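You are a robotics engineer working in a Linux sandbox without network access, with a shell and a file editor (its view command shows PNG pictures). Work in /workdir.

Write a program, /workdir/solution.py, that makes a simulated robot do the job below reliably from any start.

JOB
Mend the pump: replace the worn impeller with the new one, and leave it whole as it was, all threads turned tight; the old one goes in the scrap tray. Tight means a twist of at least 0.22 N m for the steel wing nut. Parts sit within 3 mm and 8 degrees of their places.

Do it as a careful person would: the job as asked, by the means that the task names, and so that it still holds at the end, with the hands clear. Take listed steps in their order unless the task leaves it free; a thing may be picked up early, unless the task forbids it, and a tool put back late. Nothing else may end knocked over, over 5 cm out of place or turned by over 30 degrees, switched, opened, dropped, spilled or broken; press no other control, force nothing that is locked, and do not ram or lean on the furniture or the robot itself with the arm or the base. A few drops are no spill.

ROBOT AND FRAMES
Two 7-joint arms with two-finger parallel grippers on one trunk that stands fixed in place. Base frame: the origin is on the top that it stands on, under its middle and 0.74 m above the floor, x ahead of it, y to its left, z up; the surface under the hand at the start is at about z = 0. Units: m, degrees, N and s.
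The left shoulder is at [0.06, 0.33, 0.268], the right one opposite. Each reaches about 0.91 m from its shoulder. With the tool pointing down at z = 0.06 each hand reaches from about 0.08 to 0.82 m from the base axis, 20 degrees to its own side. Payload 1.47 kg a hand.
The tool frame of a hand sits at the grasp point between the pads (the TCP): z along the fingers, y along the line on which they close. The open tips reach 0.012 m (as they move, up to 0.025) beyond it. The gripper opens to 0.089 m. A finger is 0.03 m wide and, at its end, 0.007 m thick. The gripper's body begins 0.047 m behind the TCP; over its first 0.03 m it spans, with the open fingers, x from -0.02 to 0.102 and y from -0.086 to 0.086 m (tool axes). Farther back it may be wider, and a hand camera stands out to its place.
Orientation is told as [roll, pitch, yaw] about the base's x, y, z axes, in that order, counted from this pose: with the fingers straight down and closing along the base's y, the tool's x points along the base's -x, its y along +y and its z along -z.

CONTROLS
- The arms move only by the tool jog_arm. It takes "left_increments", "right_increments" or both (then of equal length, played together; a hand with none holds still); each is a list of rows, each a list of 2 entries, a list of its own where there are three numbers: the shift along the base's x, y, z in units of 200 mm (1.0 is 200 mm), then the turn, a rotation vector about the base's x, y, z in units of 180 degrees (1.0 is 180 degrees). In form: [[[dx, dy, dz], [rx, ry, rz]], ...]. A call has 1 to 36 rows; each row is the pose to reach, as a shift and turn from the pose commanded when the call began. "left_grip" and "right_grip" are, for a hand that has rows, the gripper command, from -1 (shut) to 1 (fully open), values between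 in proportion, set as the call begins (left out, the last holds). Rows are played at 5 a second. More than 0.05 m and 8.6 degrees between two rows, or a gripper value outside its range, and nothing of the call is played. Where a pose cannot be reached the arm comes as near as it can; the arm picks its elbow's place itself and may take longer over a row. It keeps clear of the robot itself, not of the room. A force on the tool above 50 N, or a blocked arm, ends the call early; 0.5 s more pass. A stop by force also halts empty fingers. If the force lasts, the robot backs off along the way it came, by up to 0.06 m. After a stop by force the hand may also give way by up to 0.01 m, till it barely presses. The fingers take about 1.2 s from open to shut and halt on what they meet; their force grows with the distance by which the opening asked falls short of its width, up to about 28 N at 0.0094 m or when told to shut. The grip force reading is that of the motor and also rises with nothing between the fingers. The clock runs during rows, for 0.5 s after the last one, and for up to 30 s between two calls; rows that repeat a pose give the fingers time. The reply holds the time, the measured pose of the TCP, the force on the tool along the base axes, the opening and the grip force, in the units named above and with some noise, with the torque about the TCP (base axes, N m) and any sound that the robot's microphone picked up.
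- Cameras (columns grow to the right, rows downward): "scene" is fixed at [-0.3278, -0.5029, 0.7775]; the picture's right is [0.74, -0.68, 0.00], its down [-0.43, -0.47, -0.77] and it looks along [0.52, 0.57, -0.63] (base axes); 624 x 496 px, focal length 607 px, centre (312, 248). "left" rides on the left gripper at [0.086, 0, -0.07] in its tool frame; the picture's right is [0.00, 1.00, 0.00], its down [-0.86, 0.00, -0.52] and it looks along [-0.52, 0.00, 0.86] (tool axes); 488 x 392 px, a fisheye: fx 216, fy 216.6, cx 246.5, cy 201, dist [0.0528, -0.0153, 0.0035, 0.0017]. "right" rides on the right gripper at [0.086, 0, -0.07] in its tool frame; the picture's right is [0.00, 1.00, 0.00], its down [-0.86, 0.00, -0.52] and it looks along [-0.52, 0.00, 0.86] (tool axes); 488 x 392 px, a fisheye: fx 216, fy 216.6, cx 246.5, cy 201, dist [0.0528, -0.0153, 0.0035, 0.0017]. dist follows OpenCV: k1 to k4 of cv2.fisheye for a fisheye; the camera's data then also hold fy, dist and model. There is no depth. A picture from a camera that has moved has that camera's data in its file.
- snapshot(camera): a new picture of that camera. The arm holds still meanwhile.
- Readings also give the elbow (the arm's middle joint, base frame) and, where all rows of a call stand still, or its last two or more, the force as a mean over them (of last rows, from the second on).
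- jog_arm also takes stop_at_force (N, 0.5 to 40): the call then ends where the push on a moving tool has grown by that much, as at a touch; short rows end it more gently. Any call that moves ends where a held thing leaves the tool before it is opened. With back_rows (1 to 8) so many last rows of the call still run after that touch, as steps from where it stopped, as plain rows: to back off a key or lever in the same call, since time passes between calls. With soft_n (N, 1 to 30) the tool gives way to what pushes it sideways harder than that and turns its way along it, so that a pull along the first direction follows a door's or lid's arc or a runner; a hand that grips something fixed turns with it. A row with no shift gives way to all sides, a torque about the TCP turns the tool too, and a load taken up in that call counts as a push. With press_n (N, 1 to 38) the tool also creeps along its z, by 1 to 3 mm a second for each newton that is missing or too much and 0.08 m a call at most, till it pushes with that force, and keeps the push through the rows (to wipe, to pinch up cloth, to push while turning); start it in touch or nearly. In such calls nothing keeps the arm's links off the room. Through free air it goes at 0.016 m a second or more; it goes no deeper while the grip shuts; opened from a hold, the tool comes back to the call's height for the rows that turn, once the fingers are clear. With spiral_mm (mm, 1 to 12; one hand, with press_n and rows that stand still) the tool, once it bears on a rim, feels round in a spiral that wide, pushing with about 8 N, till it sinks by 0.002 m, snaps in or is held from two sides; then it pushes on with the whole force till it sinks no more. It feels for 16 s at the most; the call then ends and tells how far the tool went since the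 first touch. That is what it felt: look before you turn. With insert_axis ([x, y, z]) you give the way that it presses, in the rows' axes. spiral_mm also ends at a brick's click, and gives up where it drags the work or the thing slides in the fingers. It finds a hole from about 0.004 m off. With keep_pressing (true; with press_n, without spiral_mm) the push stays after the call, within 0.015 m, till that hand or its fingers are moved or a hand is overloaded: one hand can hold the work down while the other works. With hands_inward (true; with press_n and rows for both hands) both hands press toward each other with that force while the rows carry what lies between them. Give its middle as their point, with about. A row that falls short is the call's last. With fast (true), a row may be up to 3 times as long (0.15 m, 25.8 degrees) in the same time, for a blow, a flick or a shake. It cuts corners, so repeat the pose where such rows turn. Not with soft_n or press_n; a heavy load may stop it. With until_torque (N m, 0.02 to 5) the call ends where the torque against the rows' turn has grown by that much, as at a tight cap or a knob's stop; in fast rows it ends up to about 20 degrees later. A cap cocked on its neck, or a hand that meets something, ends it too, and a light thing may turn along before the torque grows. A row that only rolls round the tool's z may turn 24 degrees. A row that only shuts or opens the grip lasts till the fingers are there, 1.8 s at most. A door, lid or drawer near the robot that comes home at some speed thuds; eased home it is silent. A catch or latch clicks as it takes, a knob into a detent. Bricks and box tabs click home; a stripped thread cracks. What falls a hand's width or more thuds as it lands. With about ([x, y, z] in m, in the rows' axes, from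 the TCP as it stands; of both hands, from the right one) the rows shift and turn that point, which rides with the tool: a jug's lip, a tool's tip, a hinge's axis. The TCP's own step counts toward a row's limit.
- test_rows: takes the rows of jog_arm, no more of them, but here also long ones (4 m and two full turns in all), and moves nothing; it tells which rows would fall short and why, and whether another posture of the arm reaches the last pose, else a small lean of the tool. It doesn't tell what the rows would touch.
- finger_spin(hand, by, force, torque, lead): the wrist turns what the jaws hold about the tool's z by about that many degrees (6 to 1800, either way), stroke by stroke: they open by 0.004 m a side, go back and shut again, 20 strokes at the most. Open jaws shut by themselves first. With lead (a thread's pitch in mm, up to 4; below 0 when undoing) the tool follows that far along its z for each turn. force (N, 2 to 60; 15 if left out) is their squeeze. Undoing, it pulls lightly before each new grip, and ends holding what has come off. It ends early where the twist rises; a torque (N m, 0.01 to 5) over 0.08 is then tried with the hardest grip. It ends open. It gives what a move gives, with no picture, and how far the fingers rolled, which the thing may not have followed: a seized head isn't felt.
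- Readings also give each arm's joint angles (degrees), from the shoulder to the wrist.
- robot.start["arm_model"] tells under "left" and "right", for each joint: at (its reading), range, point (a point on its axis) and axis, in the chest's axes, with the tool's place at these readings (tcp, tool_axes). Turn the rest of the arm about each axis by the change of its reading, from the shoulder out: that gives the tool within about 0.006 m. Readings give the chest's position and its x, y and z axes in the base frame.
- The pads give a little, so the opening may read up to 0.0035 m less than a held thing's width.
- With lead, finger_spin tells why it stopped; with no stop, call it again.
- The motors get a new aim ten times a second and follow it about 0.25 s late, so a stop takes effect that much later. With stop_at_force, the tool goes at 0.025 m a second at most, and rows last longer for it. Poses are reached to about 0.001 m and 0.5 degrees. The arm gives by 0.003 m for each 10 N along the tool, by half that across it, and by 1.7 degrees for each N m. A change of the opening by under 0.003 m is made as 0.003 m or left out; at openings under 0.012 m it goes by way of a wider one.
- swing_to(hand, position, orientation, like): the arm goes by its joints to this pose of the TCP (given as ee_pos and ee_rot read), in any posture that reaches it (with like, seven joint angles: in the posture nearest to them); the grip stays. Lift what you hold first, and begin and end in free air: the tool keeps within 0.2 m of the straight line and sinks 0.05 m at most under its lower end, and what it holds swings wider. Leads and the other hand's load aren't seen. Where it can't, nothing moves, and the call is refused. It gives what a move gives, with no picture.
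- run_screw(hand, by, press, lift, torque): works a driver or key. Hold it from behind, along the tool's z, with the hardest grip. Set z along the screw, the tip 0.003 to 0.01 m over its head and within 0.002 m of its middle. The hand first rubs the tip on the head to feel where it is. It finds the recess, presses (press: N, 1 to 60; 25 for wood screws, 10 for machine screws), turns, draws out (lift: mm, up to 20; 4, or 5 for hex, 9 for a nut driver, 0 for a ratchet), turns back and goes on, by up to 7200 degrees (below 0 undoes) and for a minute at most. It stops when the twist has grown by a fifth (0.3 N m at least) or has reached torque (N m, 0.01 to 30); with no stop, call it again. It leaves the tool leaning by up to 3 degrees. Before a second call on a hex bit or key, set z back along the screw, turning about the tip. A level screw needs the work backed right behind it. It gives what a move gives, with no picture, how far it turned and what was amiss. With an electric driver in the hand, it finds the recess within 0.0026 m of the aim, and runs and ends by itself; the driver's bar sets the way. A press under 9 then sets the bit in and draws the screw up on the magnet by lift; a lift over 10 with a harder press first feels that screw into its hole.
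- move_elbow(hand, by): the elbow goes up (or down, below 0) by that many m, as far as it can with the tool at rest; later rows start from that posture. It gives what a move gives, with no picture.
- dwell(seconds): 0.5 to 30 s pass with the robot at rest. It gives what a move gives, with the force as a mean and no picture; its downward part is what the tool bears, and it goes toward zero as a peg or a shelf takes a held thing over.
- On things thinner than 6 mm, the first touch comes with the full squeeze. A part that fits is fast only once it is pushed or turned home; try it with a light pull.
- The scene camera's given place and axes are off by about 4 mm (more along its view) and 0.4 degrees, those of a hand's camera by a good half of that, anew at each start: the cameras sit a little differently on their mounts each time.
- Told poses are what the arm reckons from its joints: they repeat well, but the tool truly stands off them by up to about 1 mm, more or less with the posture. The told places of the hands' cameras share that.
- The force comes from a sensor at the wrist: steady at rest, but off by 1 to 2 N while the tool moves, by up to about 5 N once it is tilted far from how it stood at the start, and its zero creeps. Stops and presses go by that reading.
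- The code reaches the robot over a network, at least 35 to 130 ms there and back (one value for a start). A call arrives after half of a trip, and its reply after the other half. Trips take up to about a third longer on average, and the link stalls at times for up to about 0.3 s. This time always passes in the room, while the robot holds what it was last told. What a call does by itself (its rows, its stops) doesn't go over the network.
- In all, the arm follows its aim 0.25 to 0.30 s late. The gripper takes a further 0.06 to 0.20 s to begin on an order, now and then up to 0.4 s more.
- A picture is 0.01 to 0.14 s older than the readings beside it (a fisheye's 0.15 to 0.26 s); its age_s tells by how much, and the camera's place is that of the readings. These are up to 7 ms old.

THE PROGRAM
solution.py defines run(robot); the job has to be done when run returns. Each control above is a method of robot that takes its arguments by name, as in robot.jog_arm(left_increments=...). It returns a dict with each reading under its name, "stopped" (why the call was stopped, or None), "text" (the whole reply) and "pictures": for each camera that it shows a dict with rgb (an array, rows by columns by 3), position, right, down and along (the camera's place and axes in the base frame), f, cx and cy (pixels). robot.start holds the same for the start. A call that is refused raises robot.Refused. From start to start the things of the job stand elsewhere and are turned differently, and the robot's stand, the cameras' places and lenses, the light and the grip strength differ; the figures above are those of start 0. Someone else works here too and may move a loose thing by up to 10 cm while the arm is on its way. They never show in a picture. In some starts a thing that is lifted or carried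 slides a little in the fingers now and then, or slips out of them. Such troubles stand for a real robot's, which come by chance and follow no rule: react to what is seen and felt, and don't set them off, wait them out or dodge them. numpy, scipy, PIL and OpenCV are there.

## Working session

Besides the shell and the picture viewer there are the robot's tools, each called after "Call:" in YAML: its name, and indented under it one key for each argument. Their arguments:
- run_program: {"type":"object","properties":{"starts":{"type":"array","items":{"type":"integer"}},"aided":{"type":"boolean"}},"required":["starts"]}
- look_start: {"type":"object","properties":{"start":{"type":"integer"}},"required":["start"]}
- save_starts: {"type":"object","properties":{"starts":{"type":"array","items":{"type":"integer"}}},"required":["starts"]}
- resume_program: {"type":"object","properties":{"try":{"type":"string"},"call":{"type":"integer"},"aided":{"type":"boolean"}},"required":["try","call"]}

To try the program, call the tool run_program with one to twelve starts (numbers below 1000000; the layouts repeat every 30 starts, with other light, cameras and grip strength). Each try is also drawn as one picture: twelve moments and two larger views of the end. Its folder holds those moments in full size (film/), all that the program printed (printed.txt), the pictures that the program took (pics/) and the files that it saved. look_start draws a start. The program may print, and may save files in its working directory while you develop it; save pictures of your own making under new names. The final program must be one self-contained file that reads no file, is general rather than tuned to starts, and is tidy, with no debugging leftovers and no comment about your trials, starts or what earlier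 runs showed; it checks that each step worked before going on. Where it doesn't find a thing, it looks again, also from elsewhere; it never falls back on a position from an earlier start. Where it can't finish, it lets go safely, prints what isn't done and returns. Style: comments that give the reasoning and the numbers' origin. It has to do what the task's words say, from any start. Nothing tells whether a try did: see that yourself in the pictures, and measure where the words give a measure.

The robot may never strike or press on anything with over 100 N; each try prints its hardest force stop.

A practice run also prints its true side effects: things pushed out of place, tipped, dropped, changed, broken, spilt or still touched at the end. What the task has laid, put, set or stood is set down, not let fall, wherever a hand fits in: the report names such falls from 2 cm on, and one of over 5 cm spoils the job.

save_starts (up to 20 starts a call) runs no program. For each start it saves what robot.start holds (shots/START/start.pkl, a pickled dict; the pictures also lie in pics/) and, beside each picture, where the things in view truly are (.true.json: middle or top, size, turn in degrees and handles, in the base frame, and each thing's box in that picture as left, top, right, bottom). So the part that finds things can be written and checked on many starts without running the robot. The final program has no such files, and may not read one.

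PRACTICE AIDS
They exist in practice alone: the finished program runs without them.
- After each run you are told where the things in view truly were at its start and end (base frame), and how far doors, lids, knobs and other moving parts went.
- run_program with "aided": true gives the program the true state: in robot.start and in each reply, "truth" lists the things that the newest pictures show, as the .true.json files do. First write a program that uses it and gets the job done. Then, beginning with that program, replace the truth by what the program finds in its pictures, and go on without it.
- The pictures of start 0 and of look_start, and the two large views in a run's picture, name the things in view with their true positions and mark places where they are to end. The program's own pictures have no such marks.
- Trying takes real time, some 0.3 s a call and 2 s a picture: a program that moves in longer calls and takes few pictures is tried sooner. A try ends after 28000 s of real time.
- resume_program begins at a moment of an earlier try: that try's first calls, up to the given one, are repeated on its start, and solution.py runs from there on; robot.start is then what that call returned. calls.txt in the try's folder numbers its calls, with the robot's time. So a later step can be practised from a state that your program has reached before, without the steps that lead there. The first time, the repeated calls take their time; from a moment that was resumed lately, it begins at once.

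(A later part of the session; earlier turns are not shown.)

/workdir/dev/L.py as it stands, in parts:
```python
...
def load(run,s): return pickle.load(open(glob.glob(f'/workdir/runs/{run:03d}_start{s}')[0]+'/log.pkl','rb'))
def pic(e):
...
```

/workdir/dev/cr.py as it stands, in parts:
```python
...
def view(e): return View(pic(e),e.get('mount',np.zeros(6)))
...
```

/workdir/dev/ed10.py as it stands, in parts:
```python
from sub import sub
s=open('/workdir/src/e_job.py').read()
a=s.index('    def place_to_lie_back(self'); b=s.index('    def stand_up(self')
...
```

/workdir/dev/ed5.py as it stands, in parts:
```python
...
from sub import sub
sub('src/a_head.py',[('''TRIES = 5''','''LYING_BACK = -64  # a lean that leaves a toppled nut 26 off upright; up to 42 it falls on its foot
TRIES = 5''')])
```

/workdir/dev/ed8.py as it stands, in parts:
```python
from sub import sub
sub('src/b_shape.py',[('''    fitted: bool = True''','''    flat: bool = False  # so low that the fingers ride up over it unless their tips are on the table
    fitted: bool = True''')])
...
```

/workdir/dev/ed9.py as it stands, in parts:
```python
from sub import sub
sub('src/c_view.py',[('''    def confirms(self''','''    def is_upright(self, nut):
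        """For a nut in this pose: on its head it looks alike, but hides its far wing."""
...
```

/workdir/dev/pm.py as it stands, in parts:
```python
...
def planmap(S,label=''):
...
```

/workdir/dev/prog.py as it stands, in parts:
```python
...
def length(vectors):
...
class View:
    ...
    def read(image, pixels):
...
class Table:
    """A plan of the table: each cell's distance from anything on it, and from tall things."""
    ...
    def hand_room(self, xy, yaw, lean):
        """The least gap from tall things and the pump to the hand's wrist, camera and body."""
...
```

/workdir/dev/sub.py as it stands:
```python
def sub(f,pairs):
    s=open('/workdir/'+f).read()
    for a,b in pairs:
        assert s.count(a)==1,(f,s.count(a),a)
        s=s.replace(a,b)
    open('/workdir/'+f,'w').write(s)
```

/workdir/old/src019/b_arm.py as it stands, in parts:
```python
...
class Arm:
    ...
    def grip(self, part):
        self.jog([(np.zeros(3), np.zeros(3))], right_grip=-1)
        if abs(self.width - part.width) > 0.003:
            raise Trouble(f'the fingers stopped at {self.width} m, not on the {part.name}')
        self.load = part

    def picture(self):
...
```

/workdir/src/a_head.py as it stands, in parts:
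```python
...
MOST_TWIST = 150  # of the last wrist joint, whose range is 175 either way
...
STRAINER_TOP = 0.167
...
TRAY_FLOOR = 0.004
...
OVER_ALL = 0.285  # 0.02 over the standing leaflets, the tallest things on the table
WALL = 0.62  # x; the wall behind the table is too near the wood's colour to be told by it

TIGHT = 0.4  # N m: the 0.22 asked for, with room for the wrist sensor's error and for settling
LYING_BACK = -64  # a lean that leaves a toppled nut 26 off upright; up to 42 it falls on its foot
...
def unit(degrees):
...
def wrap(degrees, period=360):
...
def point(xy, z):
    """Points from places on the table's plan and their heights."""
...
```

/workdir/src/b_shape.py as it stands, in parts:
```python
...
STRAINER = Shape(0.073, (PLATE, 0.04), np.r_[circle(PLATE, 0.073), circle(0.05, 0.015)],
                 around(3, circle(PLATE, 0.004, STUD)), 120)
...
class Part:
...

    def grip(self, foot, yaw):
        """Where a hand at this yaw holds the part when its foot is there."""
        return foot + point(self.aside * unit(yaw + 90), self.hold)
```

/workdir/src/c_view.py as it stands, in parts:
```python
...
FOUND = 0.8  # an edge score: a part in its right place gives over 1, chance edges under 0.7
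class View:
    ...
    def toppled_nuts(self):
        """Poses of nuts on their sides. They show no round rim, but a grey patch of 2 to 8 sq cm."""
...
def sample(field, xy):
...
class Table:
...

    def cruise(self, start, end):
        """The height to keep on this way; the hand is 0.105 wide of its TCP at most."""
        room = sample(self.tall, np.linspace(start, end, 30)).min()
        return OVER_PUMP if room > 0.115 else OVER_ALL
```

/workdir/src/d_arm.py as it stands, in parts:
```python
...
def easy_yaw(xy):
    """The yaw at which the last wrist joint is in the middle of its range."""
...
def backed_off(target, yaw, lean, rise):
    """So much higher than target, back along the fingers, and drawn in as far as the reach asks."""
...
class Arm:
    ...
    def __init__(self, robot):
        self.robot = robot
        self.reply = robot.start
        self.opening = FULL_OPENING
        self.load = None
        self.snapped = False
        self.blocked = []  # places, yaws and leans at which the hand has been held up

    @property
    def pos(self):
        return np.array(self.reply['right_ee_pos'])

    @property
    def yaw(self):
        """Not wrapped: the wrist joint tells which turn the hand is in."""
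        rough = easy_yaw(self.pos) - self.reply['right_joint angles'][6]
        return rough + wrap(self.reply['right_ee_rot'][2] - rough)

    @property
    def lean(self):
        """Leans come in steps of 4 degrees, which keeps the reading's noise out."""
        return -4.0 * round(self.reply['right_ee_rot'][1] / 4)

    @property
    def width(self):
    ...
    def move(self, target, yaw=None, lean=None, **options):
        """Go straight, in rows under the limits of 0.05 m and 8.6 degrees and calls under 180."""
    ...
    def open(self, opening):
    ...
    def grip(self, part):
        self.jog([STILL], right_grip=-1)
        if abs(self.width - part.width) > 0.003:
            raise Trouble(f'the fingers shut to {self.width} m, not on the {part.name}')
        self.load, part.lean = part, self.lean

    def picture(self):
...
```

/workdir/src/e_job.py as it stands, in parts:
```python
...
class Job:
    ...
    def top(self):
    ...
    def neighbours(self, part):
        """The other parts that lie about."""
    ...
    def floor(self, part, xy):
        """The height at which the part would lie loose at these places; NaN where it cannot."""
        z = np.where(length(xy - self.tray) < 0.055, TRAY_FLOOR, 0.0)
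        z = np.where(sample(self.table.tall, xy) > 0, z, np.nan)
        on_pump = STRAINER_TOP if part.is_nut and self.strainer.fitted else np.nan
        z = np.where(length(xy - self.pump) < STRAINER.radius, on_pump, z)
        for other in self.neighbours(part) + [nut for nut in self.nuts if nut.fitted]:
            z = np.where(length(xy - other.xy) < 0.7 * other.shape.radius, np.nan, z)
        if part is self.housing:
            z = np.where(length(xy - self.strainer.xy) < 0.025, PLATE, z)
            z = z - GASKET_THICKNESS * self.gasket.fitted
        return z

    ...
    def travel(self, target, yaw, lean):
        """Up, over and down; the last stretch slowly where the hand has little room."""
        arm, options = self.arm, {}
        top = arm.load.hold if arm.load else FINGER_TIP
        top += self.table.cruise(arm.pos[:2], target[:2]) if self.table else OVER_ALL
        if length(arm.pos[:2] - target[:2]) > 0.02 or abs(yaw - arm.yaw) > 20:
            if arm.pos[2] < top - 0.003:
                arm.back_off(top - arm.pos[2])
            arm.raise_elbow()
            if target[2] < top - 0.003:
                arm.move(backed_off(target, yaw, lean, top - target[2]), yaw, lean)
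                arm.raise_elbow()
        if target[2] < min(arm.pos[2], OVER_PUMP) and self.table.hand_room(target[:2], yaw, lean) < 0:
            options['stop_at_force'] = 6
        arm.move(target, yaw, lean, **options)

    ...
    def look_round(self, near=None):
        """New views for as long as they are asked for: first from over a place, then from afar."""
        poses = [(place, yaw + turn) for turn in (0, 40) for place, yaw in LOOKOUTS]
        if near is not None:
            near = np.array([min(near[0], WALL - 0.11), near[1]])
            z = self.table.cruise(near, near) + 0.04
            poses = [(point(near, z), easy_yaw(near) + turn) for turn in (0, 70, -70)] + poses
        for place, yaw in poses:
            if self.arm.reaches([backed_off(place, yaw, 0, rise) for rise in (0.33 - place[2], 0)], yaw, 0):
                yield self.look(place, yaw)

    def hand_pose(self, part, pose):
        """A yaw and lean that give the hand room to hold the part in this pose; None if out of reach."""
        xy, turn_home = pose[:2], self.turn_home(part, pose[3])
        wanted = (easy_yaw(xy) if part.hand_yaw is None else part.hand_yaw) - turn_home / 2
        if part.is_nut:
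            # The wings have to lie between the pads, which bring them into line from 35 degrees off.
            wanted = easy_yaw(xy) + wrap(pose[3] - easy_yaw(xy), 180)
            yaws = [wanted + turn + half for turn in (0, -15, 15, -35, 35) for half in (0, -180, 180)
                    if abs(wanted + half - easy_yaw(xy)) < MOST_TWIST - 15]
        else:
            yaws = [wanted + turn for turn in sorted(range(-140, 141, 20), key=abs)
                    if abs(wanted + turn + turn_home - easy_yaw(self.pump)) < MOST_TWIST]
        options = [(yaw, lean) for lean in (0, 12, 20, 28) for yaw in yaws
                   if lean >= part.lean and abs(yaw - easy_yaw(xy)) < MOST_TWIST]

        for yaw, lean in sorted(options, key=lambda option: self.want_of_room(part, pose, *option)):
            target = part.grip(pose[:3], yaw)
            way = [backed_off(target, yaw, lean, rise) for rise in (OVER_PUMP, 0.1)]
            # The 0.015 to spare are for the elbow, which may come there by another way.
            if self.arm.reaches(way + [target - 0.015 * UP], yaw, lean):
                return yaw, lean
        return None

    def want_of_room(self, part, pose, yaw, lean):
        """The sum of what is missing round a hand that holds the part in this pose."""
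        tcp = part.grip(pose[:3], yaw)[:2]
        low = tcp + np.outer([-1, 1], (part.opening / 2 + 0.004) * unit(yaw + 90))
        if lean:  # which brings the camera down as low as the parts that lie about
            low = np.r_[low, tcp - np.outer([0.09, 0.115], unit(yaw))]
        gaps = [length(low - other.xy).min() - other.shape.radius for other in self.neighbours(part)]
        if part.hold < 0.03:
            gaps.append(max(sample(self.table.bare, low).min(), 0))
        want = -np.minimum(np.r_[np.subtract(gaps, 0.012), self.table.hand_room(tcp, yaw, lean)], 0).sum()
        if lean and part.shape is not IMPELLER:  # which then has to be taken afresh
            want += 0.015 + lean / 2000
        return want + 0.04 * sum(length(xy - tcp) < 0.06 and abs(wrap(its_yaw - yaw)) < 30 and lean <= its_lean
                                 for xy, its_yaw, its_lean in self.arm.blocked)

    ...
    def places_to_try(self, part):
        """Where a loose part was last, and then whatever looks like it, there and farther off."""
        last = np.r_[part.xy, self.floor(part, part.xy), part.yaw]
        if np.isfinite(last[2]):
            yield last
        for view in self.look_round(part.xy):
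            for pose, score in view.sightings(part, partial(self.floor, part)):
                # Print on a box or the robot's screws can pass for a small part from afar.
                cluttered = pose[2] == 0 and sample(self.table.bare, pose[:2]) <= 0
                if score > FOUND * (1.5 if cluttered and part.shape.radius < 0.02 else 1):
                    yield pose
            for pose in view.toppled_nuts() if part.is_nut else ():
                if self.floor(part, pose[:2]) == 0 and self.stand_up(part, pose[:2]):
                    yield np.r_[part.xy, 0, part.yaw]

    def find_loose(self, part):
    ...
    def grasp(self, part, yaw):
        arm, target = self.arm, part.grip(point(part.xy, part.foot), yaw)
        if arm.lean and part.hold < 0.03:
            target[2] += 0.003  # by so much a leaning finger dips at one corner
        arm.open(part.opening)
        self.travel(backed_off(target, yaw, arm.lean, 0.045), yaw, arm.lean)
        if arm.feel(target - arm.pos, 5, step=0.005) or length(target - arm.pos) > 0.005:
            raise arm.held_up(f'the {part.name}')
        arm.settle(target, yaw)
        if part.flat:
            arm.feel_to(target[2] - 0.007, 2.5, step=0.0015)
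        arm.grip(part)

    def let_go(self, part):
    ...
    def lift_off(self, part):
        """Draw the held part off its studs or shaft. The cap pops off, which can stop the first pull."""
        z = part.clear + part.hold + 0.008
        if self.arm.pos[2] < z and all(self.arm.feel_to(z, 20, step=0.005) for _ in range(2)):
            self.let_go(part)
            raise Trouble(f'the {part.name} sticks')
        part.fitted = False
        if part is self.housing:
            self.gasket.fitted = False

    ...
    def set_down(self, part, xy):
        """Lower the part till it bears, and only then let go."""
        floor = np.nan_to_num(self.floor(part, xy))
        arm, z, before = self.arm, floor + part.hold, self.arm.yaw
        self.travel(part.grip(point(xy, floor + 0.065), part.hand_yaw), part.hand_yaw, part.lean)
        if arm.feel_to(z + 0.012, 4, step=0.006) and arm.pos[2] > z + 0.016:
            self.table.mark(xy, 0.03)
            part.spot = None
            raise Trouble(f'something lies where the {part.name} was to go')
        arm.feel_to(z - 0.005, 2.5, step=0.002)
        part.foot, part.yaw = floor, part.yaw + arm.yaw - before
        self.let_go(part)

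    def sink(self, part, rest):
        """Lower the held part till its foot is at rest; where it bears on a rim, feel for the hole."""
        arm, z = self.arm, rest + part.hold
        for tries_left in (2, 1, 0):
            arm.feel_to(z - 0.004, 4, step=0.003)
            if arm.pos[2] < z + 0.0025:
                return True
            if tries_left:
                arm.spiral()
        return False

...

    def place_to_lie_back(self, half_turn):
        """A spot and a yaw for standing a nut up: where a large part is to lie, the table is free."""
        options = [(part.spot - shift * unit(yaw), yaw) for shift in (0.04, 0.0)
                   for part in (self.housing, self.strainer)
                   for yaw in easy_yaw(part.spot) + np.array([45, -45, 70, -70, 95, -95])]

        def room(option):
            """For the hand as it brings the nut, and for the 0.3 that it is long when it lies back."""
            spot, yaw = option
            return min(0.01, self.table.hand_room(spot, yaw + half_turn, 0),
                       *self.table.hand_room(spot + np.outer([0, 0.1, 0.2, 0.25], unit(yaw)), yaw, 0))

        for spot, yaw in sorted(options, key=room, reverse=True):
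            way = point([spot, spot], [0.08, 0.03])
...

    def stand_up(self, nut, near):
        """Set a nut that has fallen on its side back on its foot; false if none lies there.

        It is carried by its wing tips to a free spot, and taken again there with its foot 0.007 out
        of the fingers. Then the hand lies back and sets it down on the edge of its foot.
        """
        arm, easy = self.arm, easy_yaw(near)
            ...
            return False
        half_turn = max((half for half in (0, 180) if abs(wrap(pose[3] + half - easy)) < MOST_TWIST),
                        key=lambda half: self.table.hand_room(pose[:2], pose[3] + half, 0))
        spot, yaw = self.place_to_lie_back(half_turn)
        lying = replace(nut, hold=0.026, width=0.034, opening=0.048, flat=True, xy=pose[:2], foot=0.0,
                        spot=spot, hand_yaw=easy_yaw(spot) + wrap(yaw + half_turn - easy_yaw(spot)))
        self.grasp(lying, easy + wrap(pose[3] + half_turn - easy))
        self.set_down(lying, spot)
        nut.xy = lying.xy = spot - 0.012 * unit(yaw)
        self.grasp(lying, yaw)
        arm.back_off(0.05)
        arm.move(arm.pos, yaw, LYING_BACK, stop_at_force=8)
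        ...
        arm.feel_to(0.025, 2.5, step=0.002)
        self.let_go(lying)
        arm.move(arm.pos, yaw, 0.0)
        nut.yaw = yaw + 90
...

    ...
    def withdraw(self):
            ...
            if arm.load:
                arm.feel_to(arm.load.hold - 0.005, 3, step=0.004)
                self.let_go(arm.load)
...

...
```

```bash
cd /workdir/dev; cat > pmv.py <<'E'
from up import *
import collections
tot=collections.defaultdict(list)
for d in sorted(glob.glob('/workdir/runs/037_*')+glob.glob('/workdir/runs/032_*')):
    L=pickle.load(open(d+'/log.pkl','rb')); last=None; first=None; ev=[]; cur={}
    for i,e in enumerate(L):
        for t in e.get('truth') or []:
            if t['name']=='pump motor' or (t['name']=='new impeller' and t['centre'][2]>0.12 and t['centre'][2]<0.126 and 'impeller' not in e['tag']):
                cur[e['tag']]=np.array(t['centre'][:2])
    tags=list(cur); 
    s=[]
    for a,b in zip(tags[:-1],tags[1:]):
        dd=length(cur[b]-cur[a])
        if dd>0.0013: s.append((b[:28],np.round((cur[b]-cur[a])*1000).tolist()))
    print(d[-11:],np.round((cur[tags[-1]]-cur[tags[0]])*1000),s)
E
python pmv.py
cat > hr.py <<'E'
from up import *
exec(open('/workdir/src/d_arm.py').read())
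out=[]
for d in sorted(glob.glob('/workdir/runs/037_*')+glob.glob('/workdir/runs/032_*')):
    L=pickle.load(open(d+'/log.pkl','rb')); S=pickle.load(open(d+'/states.pkl','rb')); S=S[max(S)]
    T=Table.__new__(Table); T.bare,T.tall=(a.astype(float) for a in S['table'][:2]); T.pump=S['table'][2]
    m=[(round(float(T.hand_room(np.array(e['right_ee_pos'][:2]),e['right_ee_rot'][2],-e['right_ee_rot'][1])),3),i,e['tag'][-14:]) for i,e in enumerate(L) if e['call']=='jog_arm' and 'right_grip' in e['args'] and e.get('right_ee_pos',[0,0,1])[2]<0.07]
    out.append((min(m),d[-11:]))
print(sorted(out)[:8])
E
python hr.py
```

```text
/032_start1 [0. 1.] []
032_start15 [0. 0.] []
032_start18 [0. 0.] []
032_start25 [1. 0.] []
032_start27 [0. 1.] []
032_start29 [0. 0.] []
032_start30 [1. 1.] []
032_start34 [0. 0.] []
032_start35 [1. 0.] []
032_start36 [0. 0.] []
032_start38 [1. 2.] []
032_start40 [0. 1.] []
037_start37 [0. 1.] []
037_start39 [1. 1.] [('put on the second wing nut', [1.0, 1.0])]
037_start41 [0. 0.] []
037_start42 [0. 1.] []
037_start43 [2. 2.] [('put on the strainer', [-1.0, -1.0]), ('put on the second wing nut', [0.0, 2.0])]
037_start44 [2. 1.] [('put on the strainer', [1.0, 1.0])]
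037_start46 [ 1. -1.] [('put on the third wing nut', [-1.0, -1.0])]
037_start49 [0. 1.] []
037_start50 [1. 0.] []
037_start52 [0. 0.] []
037_start56 [2. 1.] [('put on the strainer', [2.0, 1.0])]
037_start58 [0. 0.] []
[((-0.001, 381, 'er in the tray'), '037_start44'), ((0.002, 390, 'e new impeller'), '032_start29'), ((0.003, 571, 'e impeller cap'), '037_start43'), ((0.004, 408, 'e new impeller'), '032_start35'), ((0.004, 408, 'e new impeller'), '037_start37'), ((0.005, 532, 'first wing nut'), '032_start27'), ((0.006, 536, 'first wing nut'), '037_start58'), ((0.007, 187, 'econd wing nut'), '032_start38')]
```

```bash
cd /workdir/dev; python - <<'E'
from sub import sub
sub('src/b_shape.py',[('''    def grip(self, foot, yaw):
        """Where a hand at this yaw holds the part when its foot is there."""
        return foot + point(self.aside * unit(yaw + 90), self.hold)
''','''    @property
    def held_at(self):
        """A leaning finger dips by 0.003 at one corner, so it takes hold that much higher."""
        return self.hold + 0.003 * bool(self.lean)

    def grip(self, foot, yaw):
        """Where a hand at this yaw holds the part when its foot is there."""
        return foot + point(self.aside * unit(yaw + 90), self.held_at)
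''')])
sub('src/c_view.py',[('''    def cruise(self''','''    def hides(self, xy, eye):
        """Whether a tall thing is in the line of sight, of which two thirds run lower than its top."""
        return sample(self.tall, np.linspace(xy, (xy + 2 * eye[:2]) / 3, 20)).min() <= 0

    def cruise(self''')])
sub('src/d_arm.py',[("        self.load, part.lean = part, self.lean\n","        self.load = part\n")])
sub('src/a_head.py',[("to be told by it\n","to be told by it\nOFF_WALL = np.array([WALL - 0.11, np.inf, np.inf])  # up to here the hand can turn all round\n")])
sub('src/e_job.py',[("""        z = np.where(length(xy - self.pump) < STRAINER.radius, on_pump, z)
""","""        z = np.where(length(xy - self.pump) < STRAINER.radius, on_pump, z)
        z = np.where(length(xy - self.pump) < 0.025, np.nan, z)  # the strainer's boss
"""),
("""        top = arm.load.hold if""","""        top = arm.load.held_at if"""),
("""            if target[2] < top - 0.003:
                arm.move(backed_off(target, yaw, lean, top - target[2]), yaw, lean)
""","""            above = backed_off(target, yaw, lean, max(top - target[2], 0))
            if max(arm.pos[0], above[0]) > OFF_WALL[0] + 0.01:
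                arm.move(np.minimum(arm.pos, OFF_WALL))
                arm.move(np.minimum(above, OFF_WALL), yaw, lean)
            if target[2] < top - 0.003:
                arm.move(above, yaw, lean)
"""),
("near = np.array([min(near[0], WALL - 0.11), near[1]])","near = np.minimum(near, OFF_WALL[:2])"),
("""        for yaw, lean in sorted(options, key=lambda option: self.want_of_room(part, pose, *option)):
            target""","""        wants = {option: self.want_of_room(part, pose, *option) for option in options}
        for yaw, lean in sorted((option for option in wants if wants[option] < np.inf), key=wants.get):
            target"""),
("""        tcp = part.grip(pose[:3], yaw)[:2]
        low =""","""        tcp = part.grip(pose[:3], yaw)[:2]
        room = self.table.hand_room(tcp, yaw, lean) if pose[2] < STRAINER_TOP else 0.0
        if room < -0.02:  # which is all that the plan of the table has to spare
            return np.inf
        low ="""),
("np.r_[np.subtract(gaps, 0.012), self.table.hand_room(tcp, yaw, lean)]","np.r_[np.subtract(gaps, 0.012), room]"),
("""                if score > FOUND * (1.5 if cluttered and part.shape.radius < 0.02 else 1):
                    yield pose
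            for pose in view.toppled_nuts() if part.is_nut else ():
                if self.floor(part, pose[:2]) == 0 and self.stand_up(part, pose[:2]):
                    yield np.r_[part.xy, 0, part.yaw]
""","""                least = FOUND * (1.5 if cluttered and part.shape.radius < 0.02 else 1)
                if score > least and not self.table.hides(pose[:2], view.eye):
                    yield pose
            for pose in view.toppled_nuts() if part.is_nut else ():
                in_view = self.floor(part, pose[:2]) <= TRAY_FLOOR and not self.table.hides(pose[:2], view.eye)
                if in_view and self.stand_up(part, pose[:2]):
                    yield np.r_[part.xy, 0, part.yaw]
"""),
("""        arm, target = self.arm, part.grip(point(part.xy, part.foot), yaw)
        if arm.lean and part.hold < 0.03:
            target[2] += 0.003  # by so much a leaning finger dips at one corner
""","""        part.lean = self.arm.lean
        arm, target = self.arm, part.grip(point(part.xy, part.foot), yaw)
"""),
("z = part.clear + part.hold + 0.008","z = part.clear + part.held_at + 0.008"),
("floor + part.hold, self.arm.yaw","floor + part.held_at, self.arm.yaw"),
("self.arm, rest + part.hold","self.arm, rest + part.held_at"),
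("arm.load.hold - 0.005","arm.load.held_at - 0.005"),
("def place_to_lie_back(self, half_turn):","def place_to_lie_back(self, turn):"),
("self.table.hand_room(spot, yaw + half_turn, 0)","self.table.hand_room(spot, yaw + turn, 0)"),
("""        It is carried by its wing tips to a free spot, and taken again there with its foot 0.007 out
        of the fingers. Then the hand lies back and sets it down on the edge of its foot.
""","""        It is carried to a free spot, and taken again there by its wing tips, with its foot 0.007 out
        of the fingers. Then the hand lies back and sets it down on the edge of its foot.
"""),
("""        half_turn = max((half for half in (0, 180) if abs(wrap(pose[3] + half - easy)) < MOST_TWIST),
                        key=lambda half: self.table.hand_room(pose[:2], pose[3] + half, 0))
        spot, yaw = self.place_to_lie_back(half_turn)
        lying = replace(nut, hold=0.026, width=0.034, opening=0.048, flat=True, xy=pose[:2], foot=0.0,
                        spot=spot, hand_yaw=easy_yaw(spot) + wrap(yaw + half_turn - easy_yaw(spot)))
        self.grasp(lying, easy + wrap(pose[3] + half_turn - easy))
        self.set_down(lying, spot)
        nut.xy = lying.xy = spot - 0.012 * unit(yaw)
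        self.grasp(lying, yaw)
""","""        by_tips = replace(nut, hold=0.026, width=0.034, opening=0.048, flat=True, lean=0.0)
        by_ends = replace(by_tips, width=0.02, opening=0.034)
        grips = [(lying, easy + wrap(pose[3] + turn - easy), turn)
                 for lying, turn in ((by_tips, 0), (by_tips, 180), (by_ends, 90), (by_ends, 270))]
        wants = [self.want_of_room(lying, pose, yaw, 0) + (abs(yaw - easy) > MOST_TWIST)
                 for lying, yaw, _ in grips]
        if min(wants) >= 1:
            return False
        lying, first_yaw, turn = grips[np.argmin(wants)]
        spot, yaw = self.place_to_lie_back(turn)
        lying.xy, lying.foot, lying.spot = pose[:2], self.floor(nut, pose[:2]), spot
        lying.hand_yaw = easy_yaw(spot) + wrap(yaw + turn - easy_yaw(spot))
        self.grasp(lying, first_yaw)
        self.set_down(lying, spot)
        nut.xy = by_tips.xy = spot - 0.012 * unit(yaw)
        by_tips.foot, by_tips.spot = 0.0, spot
        self.grasp(by_tips, yaw)
"""),
("        self.let_go(lying)\n","        self.let_go(by_tips)\n")])
E
grep -n "neighbours" ../src/e_job.py; grep "^1[5-8]" ../runs/037_start41/steps.txt | cut -c1-100
```

```text
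36:    def neighbours(self, part):
47:        for other in self.neighbours(part) + [nut for nut in self.nuts if nut.fitted]:
124:        gaps = [length(low - other.xy).min() - other.shape.radius for other in self.neighbours(part)]
305:        taken = [(other.xy, other) for other in self.neighbours(None) if other not in parts]
17/30s   see strainer [0.1725, 0.0503, 0.1372, 0.0] 1.48 True
182/314s Trouble: the second wing nut slipped out of the fingers
189/322s   see strainer [0.175, 0.0512, 0.139, 0.0] 1.23 True
```

```bash
cd /workdir/dev; python - <<'E'
from sub import sub
sub('src/e_job.py',[('''    def neighbours(self, part):
        """The other parts that lie about."""
        return [other for other in self.nuts + self.stack if other is not part and not other.fitted]
''','''    def neighbours(self, *parts):
        """The other parts that lie about."""
        names = [part.name for part in parts]
        return [other for other in self.nuts + self.stack if not other.fitted and other.name not in names]
'''),("for other in self.neighbours(None) if other not in parts]","for other in self.neighbours(*parts)]")])
E
python rs.py 37 41 182 'take off the second wing nut' 'take off the second wing nut' 'n=J.nuts[1]; n.fitted=False; n.turns=6; n.xy=np.array([0.3466,-0.1256])'
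```

```text
ok 103379
```

Call:
resume_program:
  try: "037_start41"
  call: 182
  aided: true

```text
start 41: the program ran to its end; ended at 424 s after 121 calls; force stops 0; side effects: none; picture: runs/038_start41/film.png
truly, at the start (base frame, m): pump gasket middle [0.175, 0.05, 0.101], turned -90.0 degrees; new impeller middle [0.102, -0.185, 0.013], turned -35.0 degrees; pump housing middle [0.184, 0.042, 0.129], turned -90.0 degrees; pump strainer middle [0.175, 0.05, 0.164], turned -90.0 degrees; steel wing nut middle [0.237, 0.05, 0.177], turned -90.0 degrees; steel wing nut middle [0.144, 0.104, 0.177], turned -90.0 degrees; steel wing nut middle [0.144, -0.004, 0.177], turned -90.0 degrees; scrap tray top [0.274, -0.18, 0.004], turned 56.0 degrees; pump leaflet middle [0.514, -0.003, 0.133], turned -95.0 degrees; scrap tray middle [0.274, -0.18, 0.014], turned -124.0 degrees; pump motor middle [0.175, 0.05, 0.088], turned -90.0 degrees
truly, at the end (base frame, m): pump gasket middle [0.175, 0.05, 0.102], turned -90.0 degrees; new impeller middle [0.102, -0.185, 0.013], turned -35.0 degrees; pump housing middle [0.184, 0.042, 0.129], turned -90.0 degrees; pump strainer middle [0.175, 0.05, 0.164], turned -90.0 degrees; steel wing nut middle [0.21, 0.27, 0.01], turned -124.0 degrees; steel wing nut middle [0.296, -0.194, 0.011], turned -149.0 degrees; steel wing nut middle [0.144, -0.003, 0.177], turned -90.0 degrees; scrap tray top [0.274, -0.18, 0.004], turned 56.0 degrees; scrap tray middle [0.274, -0.18, 0.014], turned -124.0 degrees; slide box middle [0.28, -0.46, 0.01], turned -94.0 degrees; pump motor middle [0.175, 0.05, 0.088], turned -90.0 degrees; green mailer left inner wall middle [0.108, -0.523, 0.002], turned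 to -0.0 degrees (shut 90.0, open 0.0); pump leaflet middle [0.514, -0.003, 0.133], turned -95.0 degrees
truly, parts that move: green mailer left inner wall turns from 90 (shut) to 0 (open) degrees: -0 at the start, -0 to -0 on the way, -0 at the end; green mailer left wall top turns from 90 (shut) to 0 (open) degrees: -0 at the start, -0 to -0 on the way, -0 at the end; green mailer left lid wing turns from 90 (shut) to 0 (open) degrees: 0 at the start, 0 to 0 on the way, 0 at the end; green mailer left back ear turns from 90 (shut) to 0 (open) degrees: 0 at the start, 0 to 0 on the way, 0 at the end
14/323s Trouble: the hand has no room to stand a nut up
34/342s Trouble: the hand has no room to stand a nut up
60/367s Trouble: the hand has no room to stand a nut up
81/385s Trouble: the hand has no room to stand a nut up
101/405s Trouble: the hand has no room to stand a nut up
121/423s Trouble: the hand has no room to stand a nut up
121/423s left 1
```

```bash
cd /workdir/dev; python - <<'E'
from L import *
L=load(38,41)
for e in L[:15]:
    if e['call']=='test_rows': print(e['text'][0][:170])
E
python - <<'E'
from pm import *
ims=[]
for s in (41,43,44,46,52,56):
    S=pickle.load(open(f'/workdir/runs/037_start{s}/states.pkl','rb')); ims.append(planmap(S[max(S)],str(s)))
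cv2.imwrite('../pics/a.png',cv2.resize(np.vstack([np.hstack(ims[:3]),np.hstack(ims[3:])]),None,fx=0.6,fy=0.6)[...,::-1])
E
```

```text
every row is in reach
right hand would fall short: row 1, 2, 3 (row 1: joint 2, 4 at its end (1 is at the shoulder); short by 0.056 m and 25.0 degrees; another posture of the arm reaches the l
right hand would fall short: row 2, 3 (row 2: the arm would meet the other arm; short by 0.046 m and 6.0 degrees; no clear posture reaches the last pose from here; it doe
right hand would fall short: row 1, 2, 3 (row 1: joint 4 at its end (1 is at the shoulder); short by 0.059 m and 26.0 degrees; another posture of the arm reaches the last
right hand would fall short: row 1, 2, 3 (row 1: joint 2, 4 at its end (1 is at the shoulder); short by 0.05 m and 24.0 degrees; another posture of the arm reaches the la
right hand would fall short: row 1, 2, 3 (row 1: the arm would meet the robot's body; short by 0.052 m and 24.0 degrees; another posture of the arm reaches the last pose)
right hand would fall short: row 1, 2 (row 1: joint 2, 4 at its end (1 is at the shoulder); short by 0.041 m and 20.0 degrees; another posture of the arm reaches the last
```

View /workdir/pics/a.png

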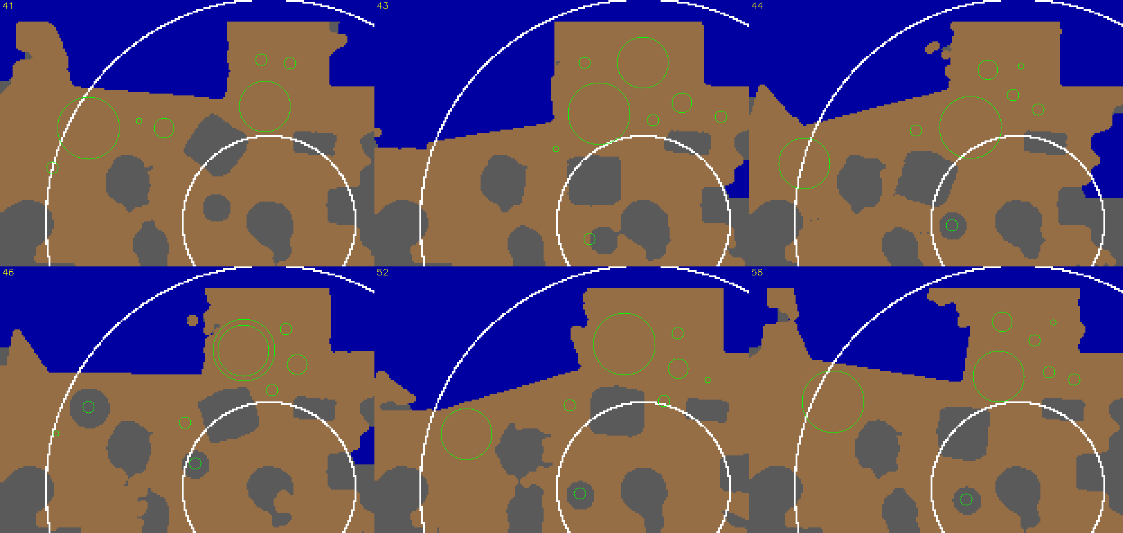

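```bash
cd /workdir; wc -l src/*.py; cat src/a_head.py src/b_shape.py
```

```text
   91 src/a_head.py
  135 src/b_shape.py
  235 src/c_view.py
  152 src/d_arm.py
  749 src/e_job.py
    2 src/f_run.py
 1364 total
"""Mend the pump: take it apart, scrap the worn impeller and build it up again round the new one.

The order is that of the pump's leaflet. From the top down there are three wing nuts, the strainer,
the wear ring, the housing (its gasket clings under it as a rule), the snap cap and the impeller.
The right hand does all the work. It finds each part with its own camera just before it takes it,
and looks at it again once it has let go.

Lengths are in m, angles in degrees and forces in N; places are in the base frame. The parts' sizes
and colours are measured from close-up pictures of them.
"""
from contextlib import suppress
from dataclasses import dataclass, replace
from functools import partial
from itertools import chain
from typing import Callable

import cv2
import numpy as np
from scipy import ndimage
from scipy.optimize import least_squares
from scipy.spatial.transform import Rotation

UP = np.array([0.0, 0.0, 1.0])
STILL = (np.zeros(3), np.zeros(3))

# The robot, from its description.
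SHOULDER = np.array([0.06, -0.33, 0.268])
REACH = 0.725  # from the shoulder to the wrist, with the elbow still a little bent
WRIST = 0.308  # behind the TCP
CAMERA_OFFSET = 0.086
FULL_OPENING = 0.089
FINGER_TIP = 0.025  # how far half-shut fingers reach beyond the TCP
MOST_TWIST = 150  # of the last wrist joint, whose range is 175 either way

# The pump and the room.
STUD_CIRCLE = 0.062
STUD_TOP = 0.175
STRAINER_TOP = 0.167
PLATE = 0.028  # the top of the strainer's plate, over its foot
SPIGOT_TOP = 0.106
GASKET_THICKNESS = 0.003
PITCH = 0.001
THREAD_TURNS = 6  # from a nut's seat to the end of its stud's thread
TRAY_FLOOR = 0.004
OVER_PUMP = 0.205  # 0.018 over the wings of the nuts
OVER_ALL = 0.285  # 0.02 over the standing leaflets, the tallest things on the table
WALL = 0.62  # x; the wall behind the table is too near the wood's colour to be told by it
OFF_WALL = np.array([WALL - 0.11, np.inf, np.inf])  # up to here the hand can turn all round

TIGHT = 0.4  # N m: the 0.22 asked for, with room for the wrist sensor's error and for settling
LYING_BACK = -64  # a lean that leaves a toppled nut 26 off upright; up to 42 it falls on its foot
TRIES = 6  # for each step

# Hand places and yaws from which the camera sees all of the table that the right arm can work on,
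# and each bit of it from two sides.
LOOKOUTS = [(np.array([0.42, -0.33, 0.33]), -180), (np.array([0.45, -0.30, 0.33]), -100),
            (np.array([0.20, -0.12, 0.33]), -125), (np.array([0.25, 0.20, 0.33]), -110)]


class Trouble(Exception):
    """A step did not work, and may be tried again."""


def unit(degrees):
    angle = np.radians(degrees)
    return np.stack([np.cos(angle), np.sin(angle)], -1)


def wrap(degrees, period=360):
    return (degrees + period / 2) % period - period / 2


def length(vectors):
    return np.linalg.norm(vectors, axis=-1)


def bearing(vector):
    return np.degrees(np.arctan2(vector[1], vector[0]))


def point(xy, z):
    """Points from places on the table's plan and their heights."""
    xy = np.asarray(xy, float)
    return np.concatenate([xy, np.broadcast_to(z, xy.shape[:-1])[..., None]], -1)


def square(centre, span, step):
    offsets = np.arange(-span, span, step)
    return centre + np.stack(np.meshgrid(offsets, offsets, indexing='ij'), -1)


# ---------------------------------------------------------------------------------------- shapes
# A shape is a table of edge points: in each row a place (3 numbers) and the edge's direction (3).
# Its origin is the middle of the part's foot. A pose is (x, y, height of the foot, yaw).

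def circle(z, radius, centre=(0.0, 0.0)):
    """A level circle. Small ones get more than their share of rows, or they would not count."""
    angles = np.linspace(0, 360, int(10 + 1200 * radius), endpoint=False)
    return np.c_[point(centre + radius * unit(angles), z), point(unit(angles + 90), 0)]


def strip(corners, half_width, spacing=0.0025):
    """The two long edges of a strip that runs through these corners."""
    rows = []
    for start, end in zip(np.array(corners)[:-1], np.array(corners)[1:]):
        along = (end - start) / length(end - start)
        aside = np.cross(UP, along) / length(along[:2])
        for place in np.linspace(start, end, 2 * round(length(end - start) / spacing) + 1)[1::2]:
            rows += [np.r_[place + side * half_width * aside, along] for side in (-1, 1)]
    return np.array(rows)


def outline(half, z):
    """The edge of a flat shape that is alike on both sides of the x axis, from one side's corners."""
    corners = point(np.r_[half, np.multiply(half, (1, -1))[::-1], half[:1]], z)
    return strip(corners, 0, 0.002)[::2]


def pipe(yaw, start, end, z, radius):
    """The sides of a level pipe that points away from the axis, and the top half of its mouth."""
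    cos, sin = unit(np.arange(0, 181, 15)).T
    mouth = np.c_[end + 0 * cos, radius * cos, z + radius * sin, 0 * cos, -sin, cos]
    return placed(np.r_[strip([(start, 0, z), (end, 0, z)], radius), mouth], (0, 0, 0, yaw))[0]


def stud(centre, sight):
    """The outline of a 6 mm stud's upper part, for an eye that looks along sight."""
    aside = 0.003 * np.array([-sight[1], sight[0]]) / length(sight)
    sides = [np.r_[centre + side * aside, z, UP]
             for side in (-1, 1) for z in np.arange(0.14, STUD_TOP - 0.001, 0.002)]
    return np.r_[sides, circle(STUD_TOP - 0.001, 0.003, centre)]


def placed(edges, poses):
    """The edges at each of the poses."""
    poses = np.atleast_2d(poses)
    turn = np.exp(1j * np.radians(poses[:, 3:]))
    place, along = turn * (edges[:, 0] + 1j * edges[:, 1]), turn * (edges[:, 3] + 1j * edges[:, 4])
    return np.stack(np.broadcast_arrays(
        place.real + poses[:, :1], place.imag + poses[:, 1:2], edges[:, 2] + poses[:, 2:3],
        along.real, along.imag, edges[:, 5]), -1)


def around(count, *edges):
    """So many copies of the edges, evenly round the axis."""
    poses = [(0, 0, 0, 360 * k / count) for k in range(count)]
    return placed(np.vstack(edges), poses).reshape(-1, 6)


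def lattice(pose, steps, counts):
    """The poses up to so many steps to either side of this one."""
    axes = [value + step * np.arange(-count, count + 1)
            for value, step, count in zip(pose, steps, counts)]
    return np.stack(np.meshgrid(*axes), -1).reshape(-1, 4)


@dataclass
class Shape:
    radius: float  # of the whole part
    face: tuple  # height and radius of a circle on which its colour shows from above
    rims: np.ndarray  # edges round the axis, which tell the place
    marks: np.ndarray = None  # edges that tell the yaw
    period: float = 0  # the turn after which it looks the same; 0 if it is round


STUD = (STUD_CIRCLE, 0.0)
OUTLET = pipe(-60, 0.058, 0.086, 0.02, 0.0112)
NUT = Shape(0.018, (0.012, 0.0056), np.r_[circle(0.012, 0.0075), circle(0.012, 0.0037)],
            around(2, strip([(0.008, 0, 0.013), (0.0165, 0, 0.0195)], 0.0018, 0.002)), 180)
WING_TIP = strip([(0.0115, 0, 0.0157), (0.0165, 0, 0.0195)], 0.0018, 0.001)
# A nut on its side, seen from above, with its foot along +x: the foot's face, the sides, the wings.
TOPPLED_NUT = outline([(0.01, 0.0075), (0.008, 0.0075), (-0.001, 0.017), (-0.008, 0.017), (-0.01, 0.015),
                       (-0.01, 0.0105), (-0.002, 0.0075)], 0.008)
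STRAINER = Shape(0.073, (PLATE, 0.04), np.r_[circle(PLATE, 0.073), circle(0.05, 0.015)],
                 around(3, circle(PLATE, 0.004, STUD)), 120)
RING = Shape(0.029, (0.014, 0.022), np.r_[circle(0.014, 0.0285), circle(0.014, 0.015)])
HOUSING = Shape(0.088, (0.04, 0.04),
                np.r_[circle(0.055, 0.025), circle(0.055, 0.02), circle(0.039, 0.053)],
                np.r_[around(3, circle(0.011, 0.004, STUD), circle(0.011, 0.009, STUD)), OUTLET], 360)
CAP = Shape(0.009, (0.012, 0.005), circle(0.012, 0.009))
IMPELLER = Shape(0.038, (0.008, 0.025),
                 np.r_[circle(0.026, 0.011), circle(0.026, 0.0042), circle(0.002, 0.038)],
                 around(6, strip([(0.0175, -0.014, 0.0135), (0.0268, -0.0133, 0.0135),
                                  (0.0363, -0.0073, 0.0135)], 0.0013, 0.004)), 60)
GASKET = Shape(0.056, (0.003, 0.0515), np.r_[circle(0.003, 0.056), circle(0.003, 0.047)])
MOTOR = Shape(0.074, (SPIGOT_TOP, 0.03), np.r_[circle(0.1, 0.074), circle(SPIGOT_TOP, 0.046)])


@dataclass(eq=False)
class Part:
    """A part of the pump: its measures, and where it was last seen, held or put."""
    name: str
    shape: Shape
    colour: Callable
    seat: float  # the height of its foot on the pump
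    clear: float = 0.0  # the height of the top of what it slides on
    hold: float = 0.0  # the TCP over its foot: the fingertips stay just off what lies under them
    width: float = 0.0  # of what the fingers close on
    opening: float = FULL_OPENING  # leaves some 8 mm a side
    stud: int = None  # for a nut, which stud it belongs on
    aside: float = 0.0  # the TCP from its axis, along the line on which the fingers close
    flat: bool = False  # so low that the fingers ride up over it unless their tips are on the table
    fitted: bool = True  # on the pump, and not loose
    turns: float = 0.0  # for a nut, how far it is undone
    xy: np.ndarray = None
    foot: float = 0.0
    yaw: float = 0.0
    home_yaw: float = None  # how it sat at first, from the first stud's bearing
    spot: np.ndarray = None  # where it is to be laid down, with the hand at this yaw and lean
    hand_yaw: float = None
    lean: float = 0.0

    @property
    def is_nut(self):
        return self.stud is not None

    @property
    def held_at(self):
        """A leaning finger dips by 0.003 at one corner, so it takes hold that much higher."""
        return self.hold + 0.003 * bool(self.lean)

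    def grip(self, foot, yaw):
        """Where a hand at this yaw holds the part when its foot is there."""
        return foot + point(self.aside * unit(yaw + 90), self.held_at)
```

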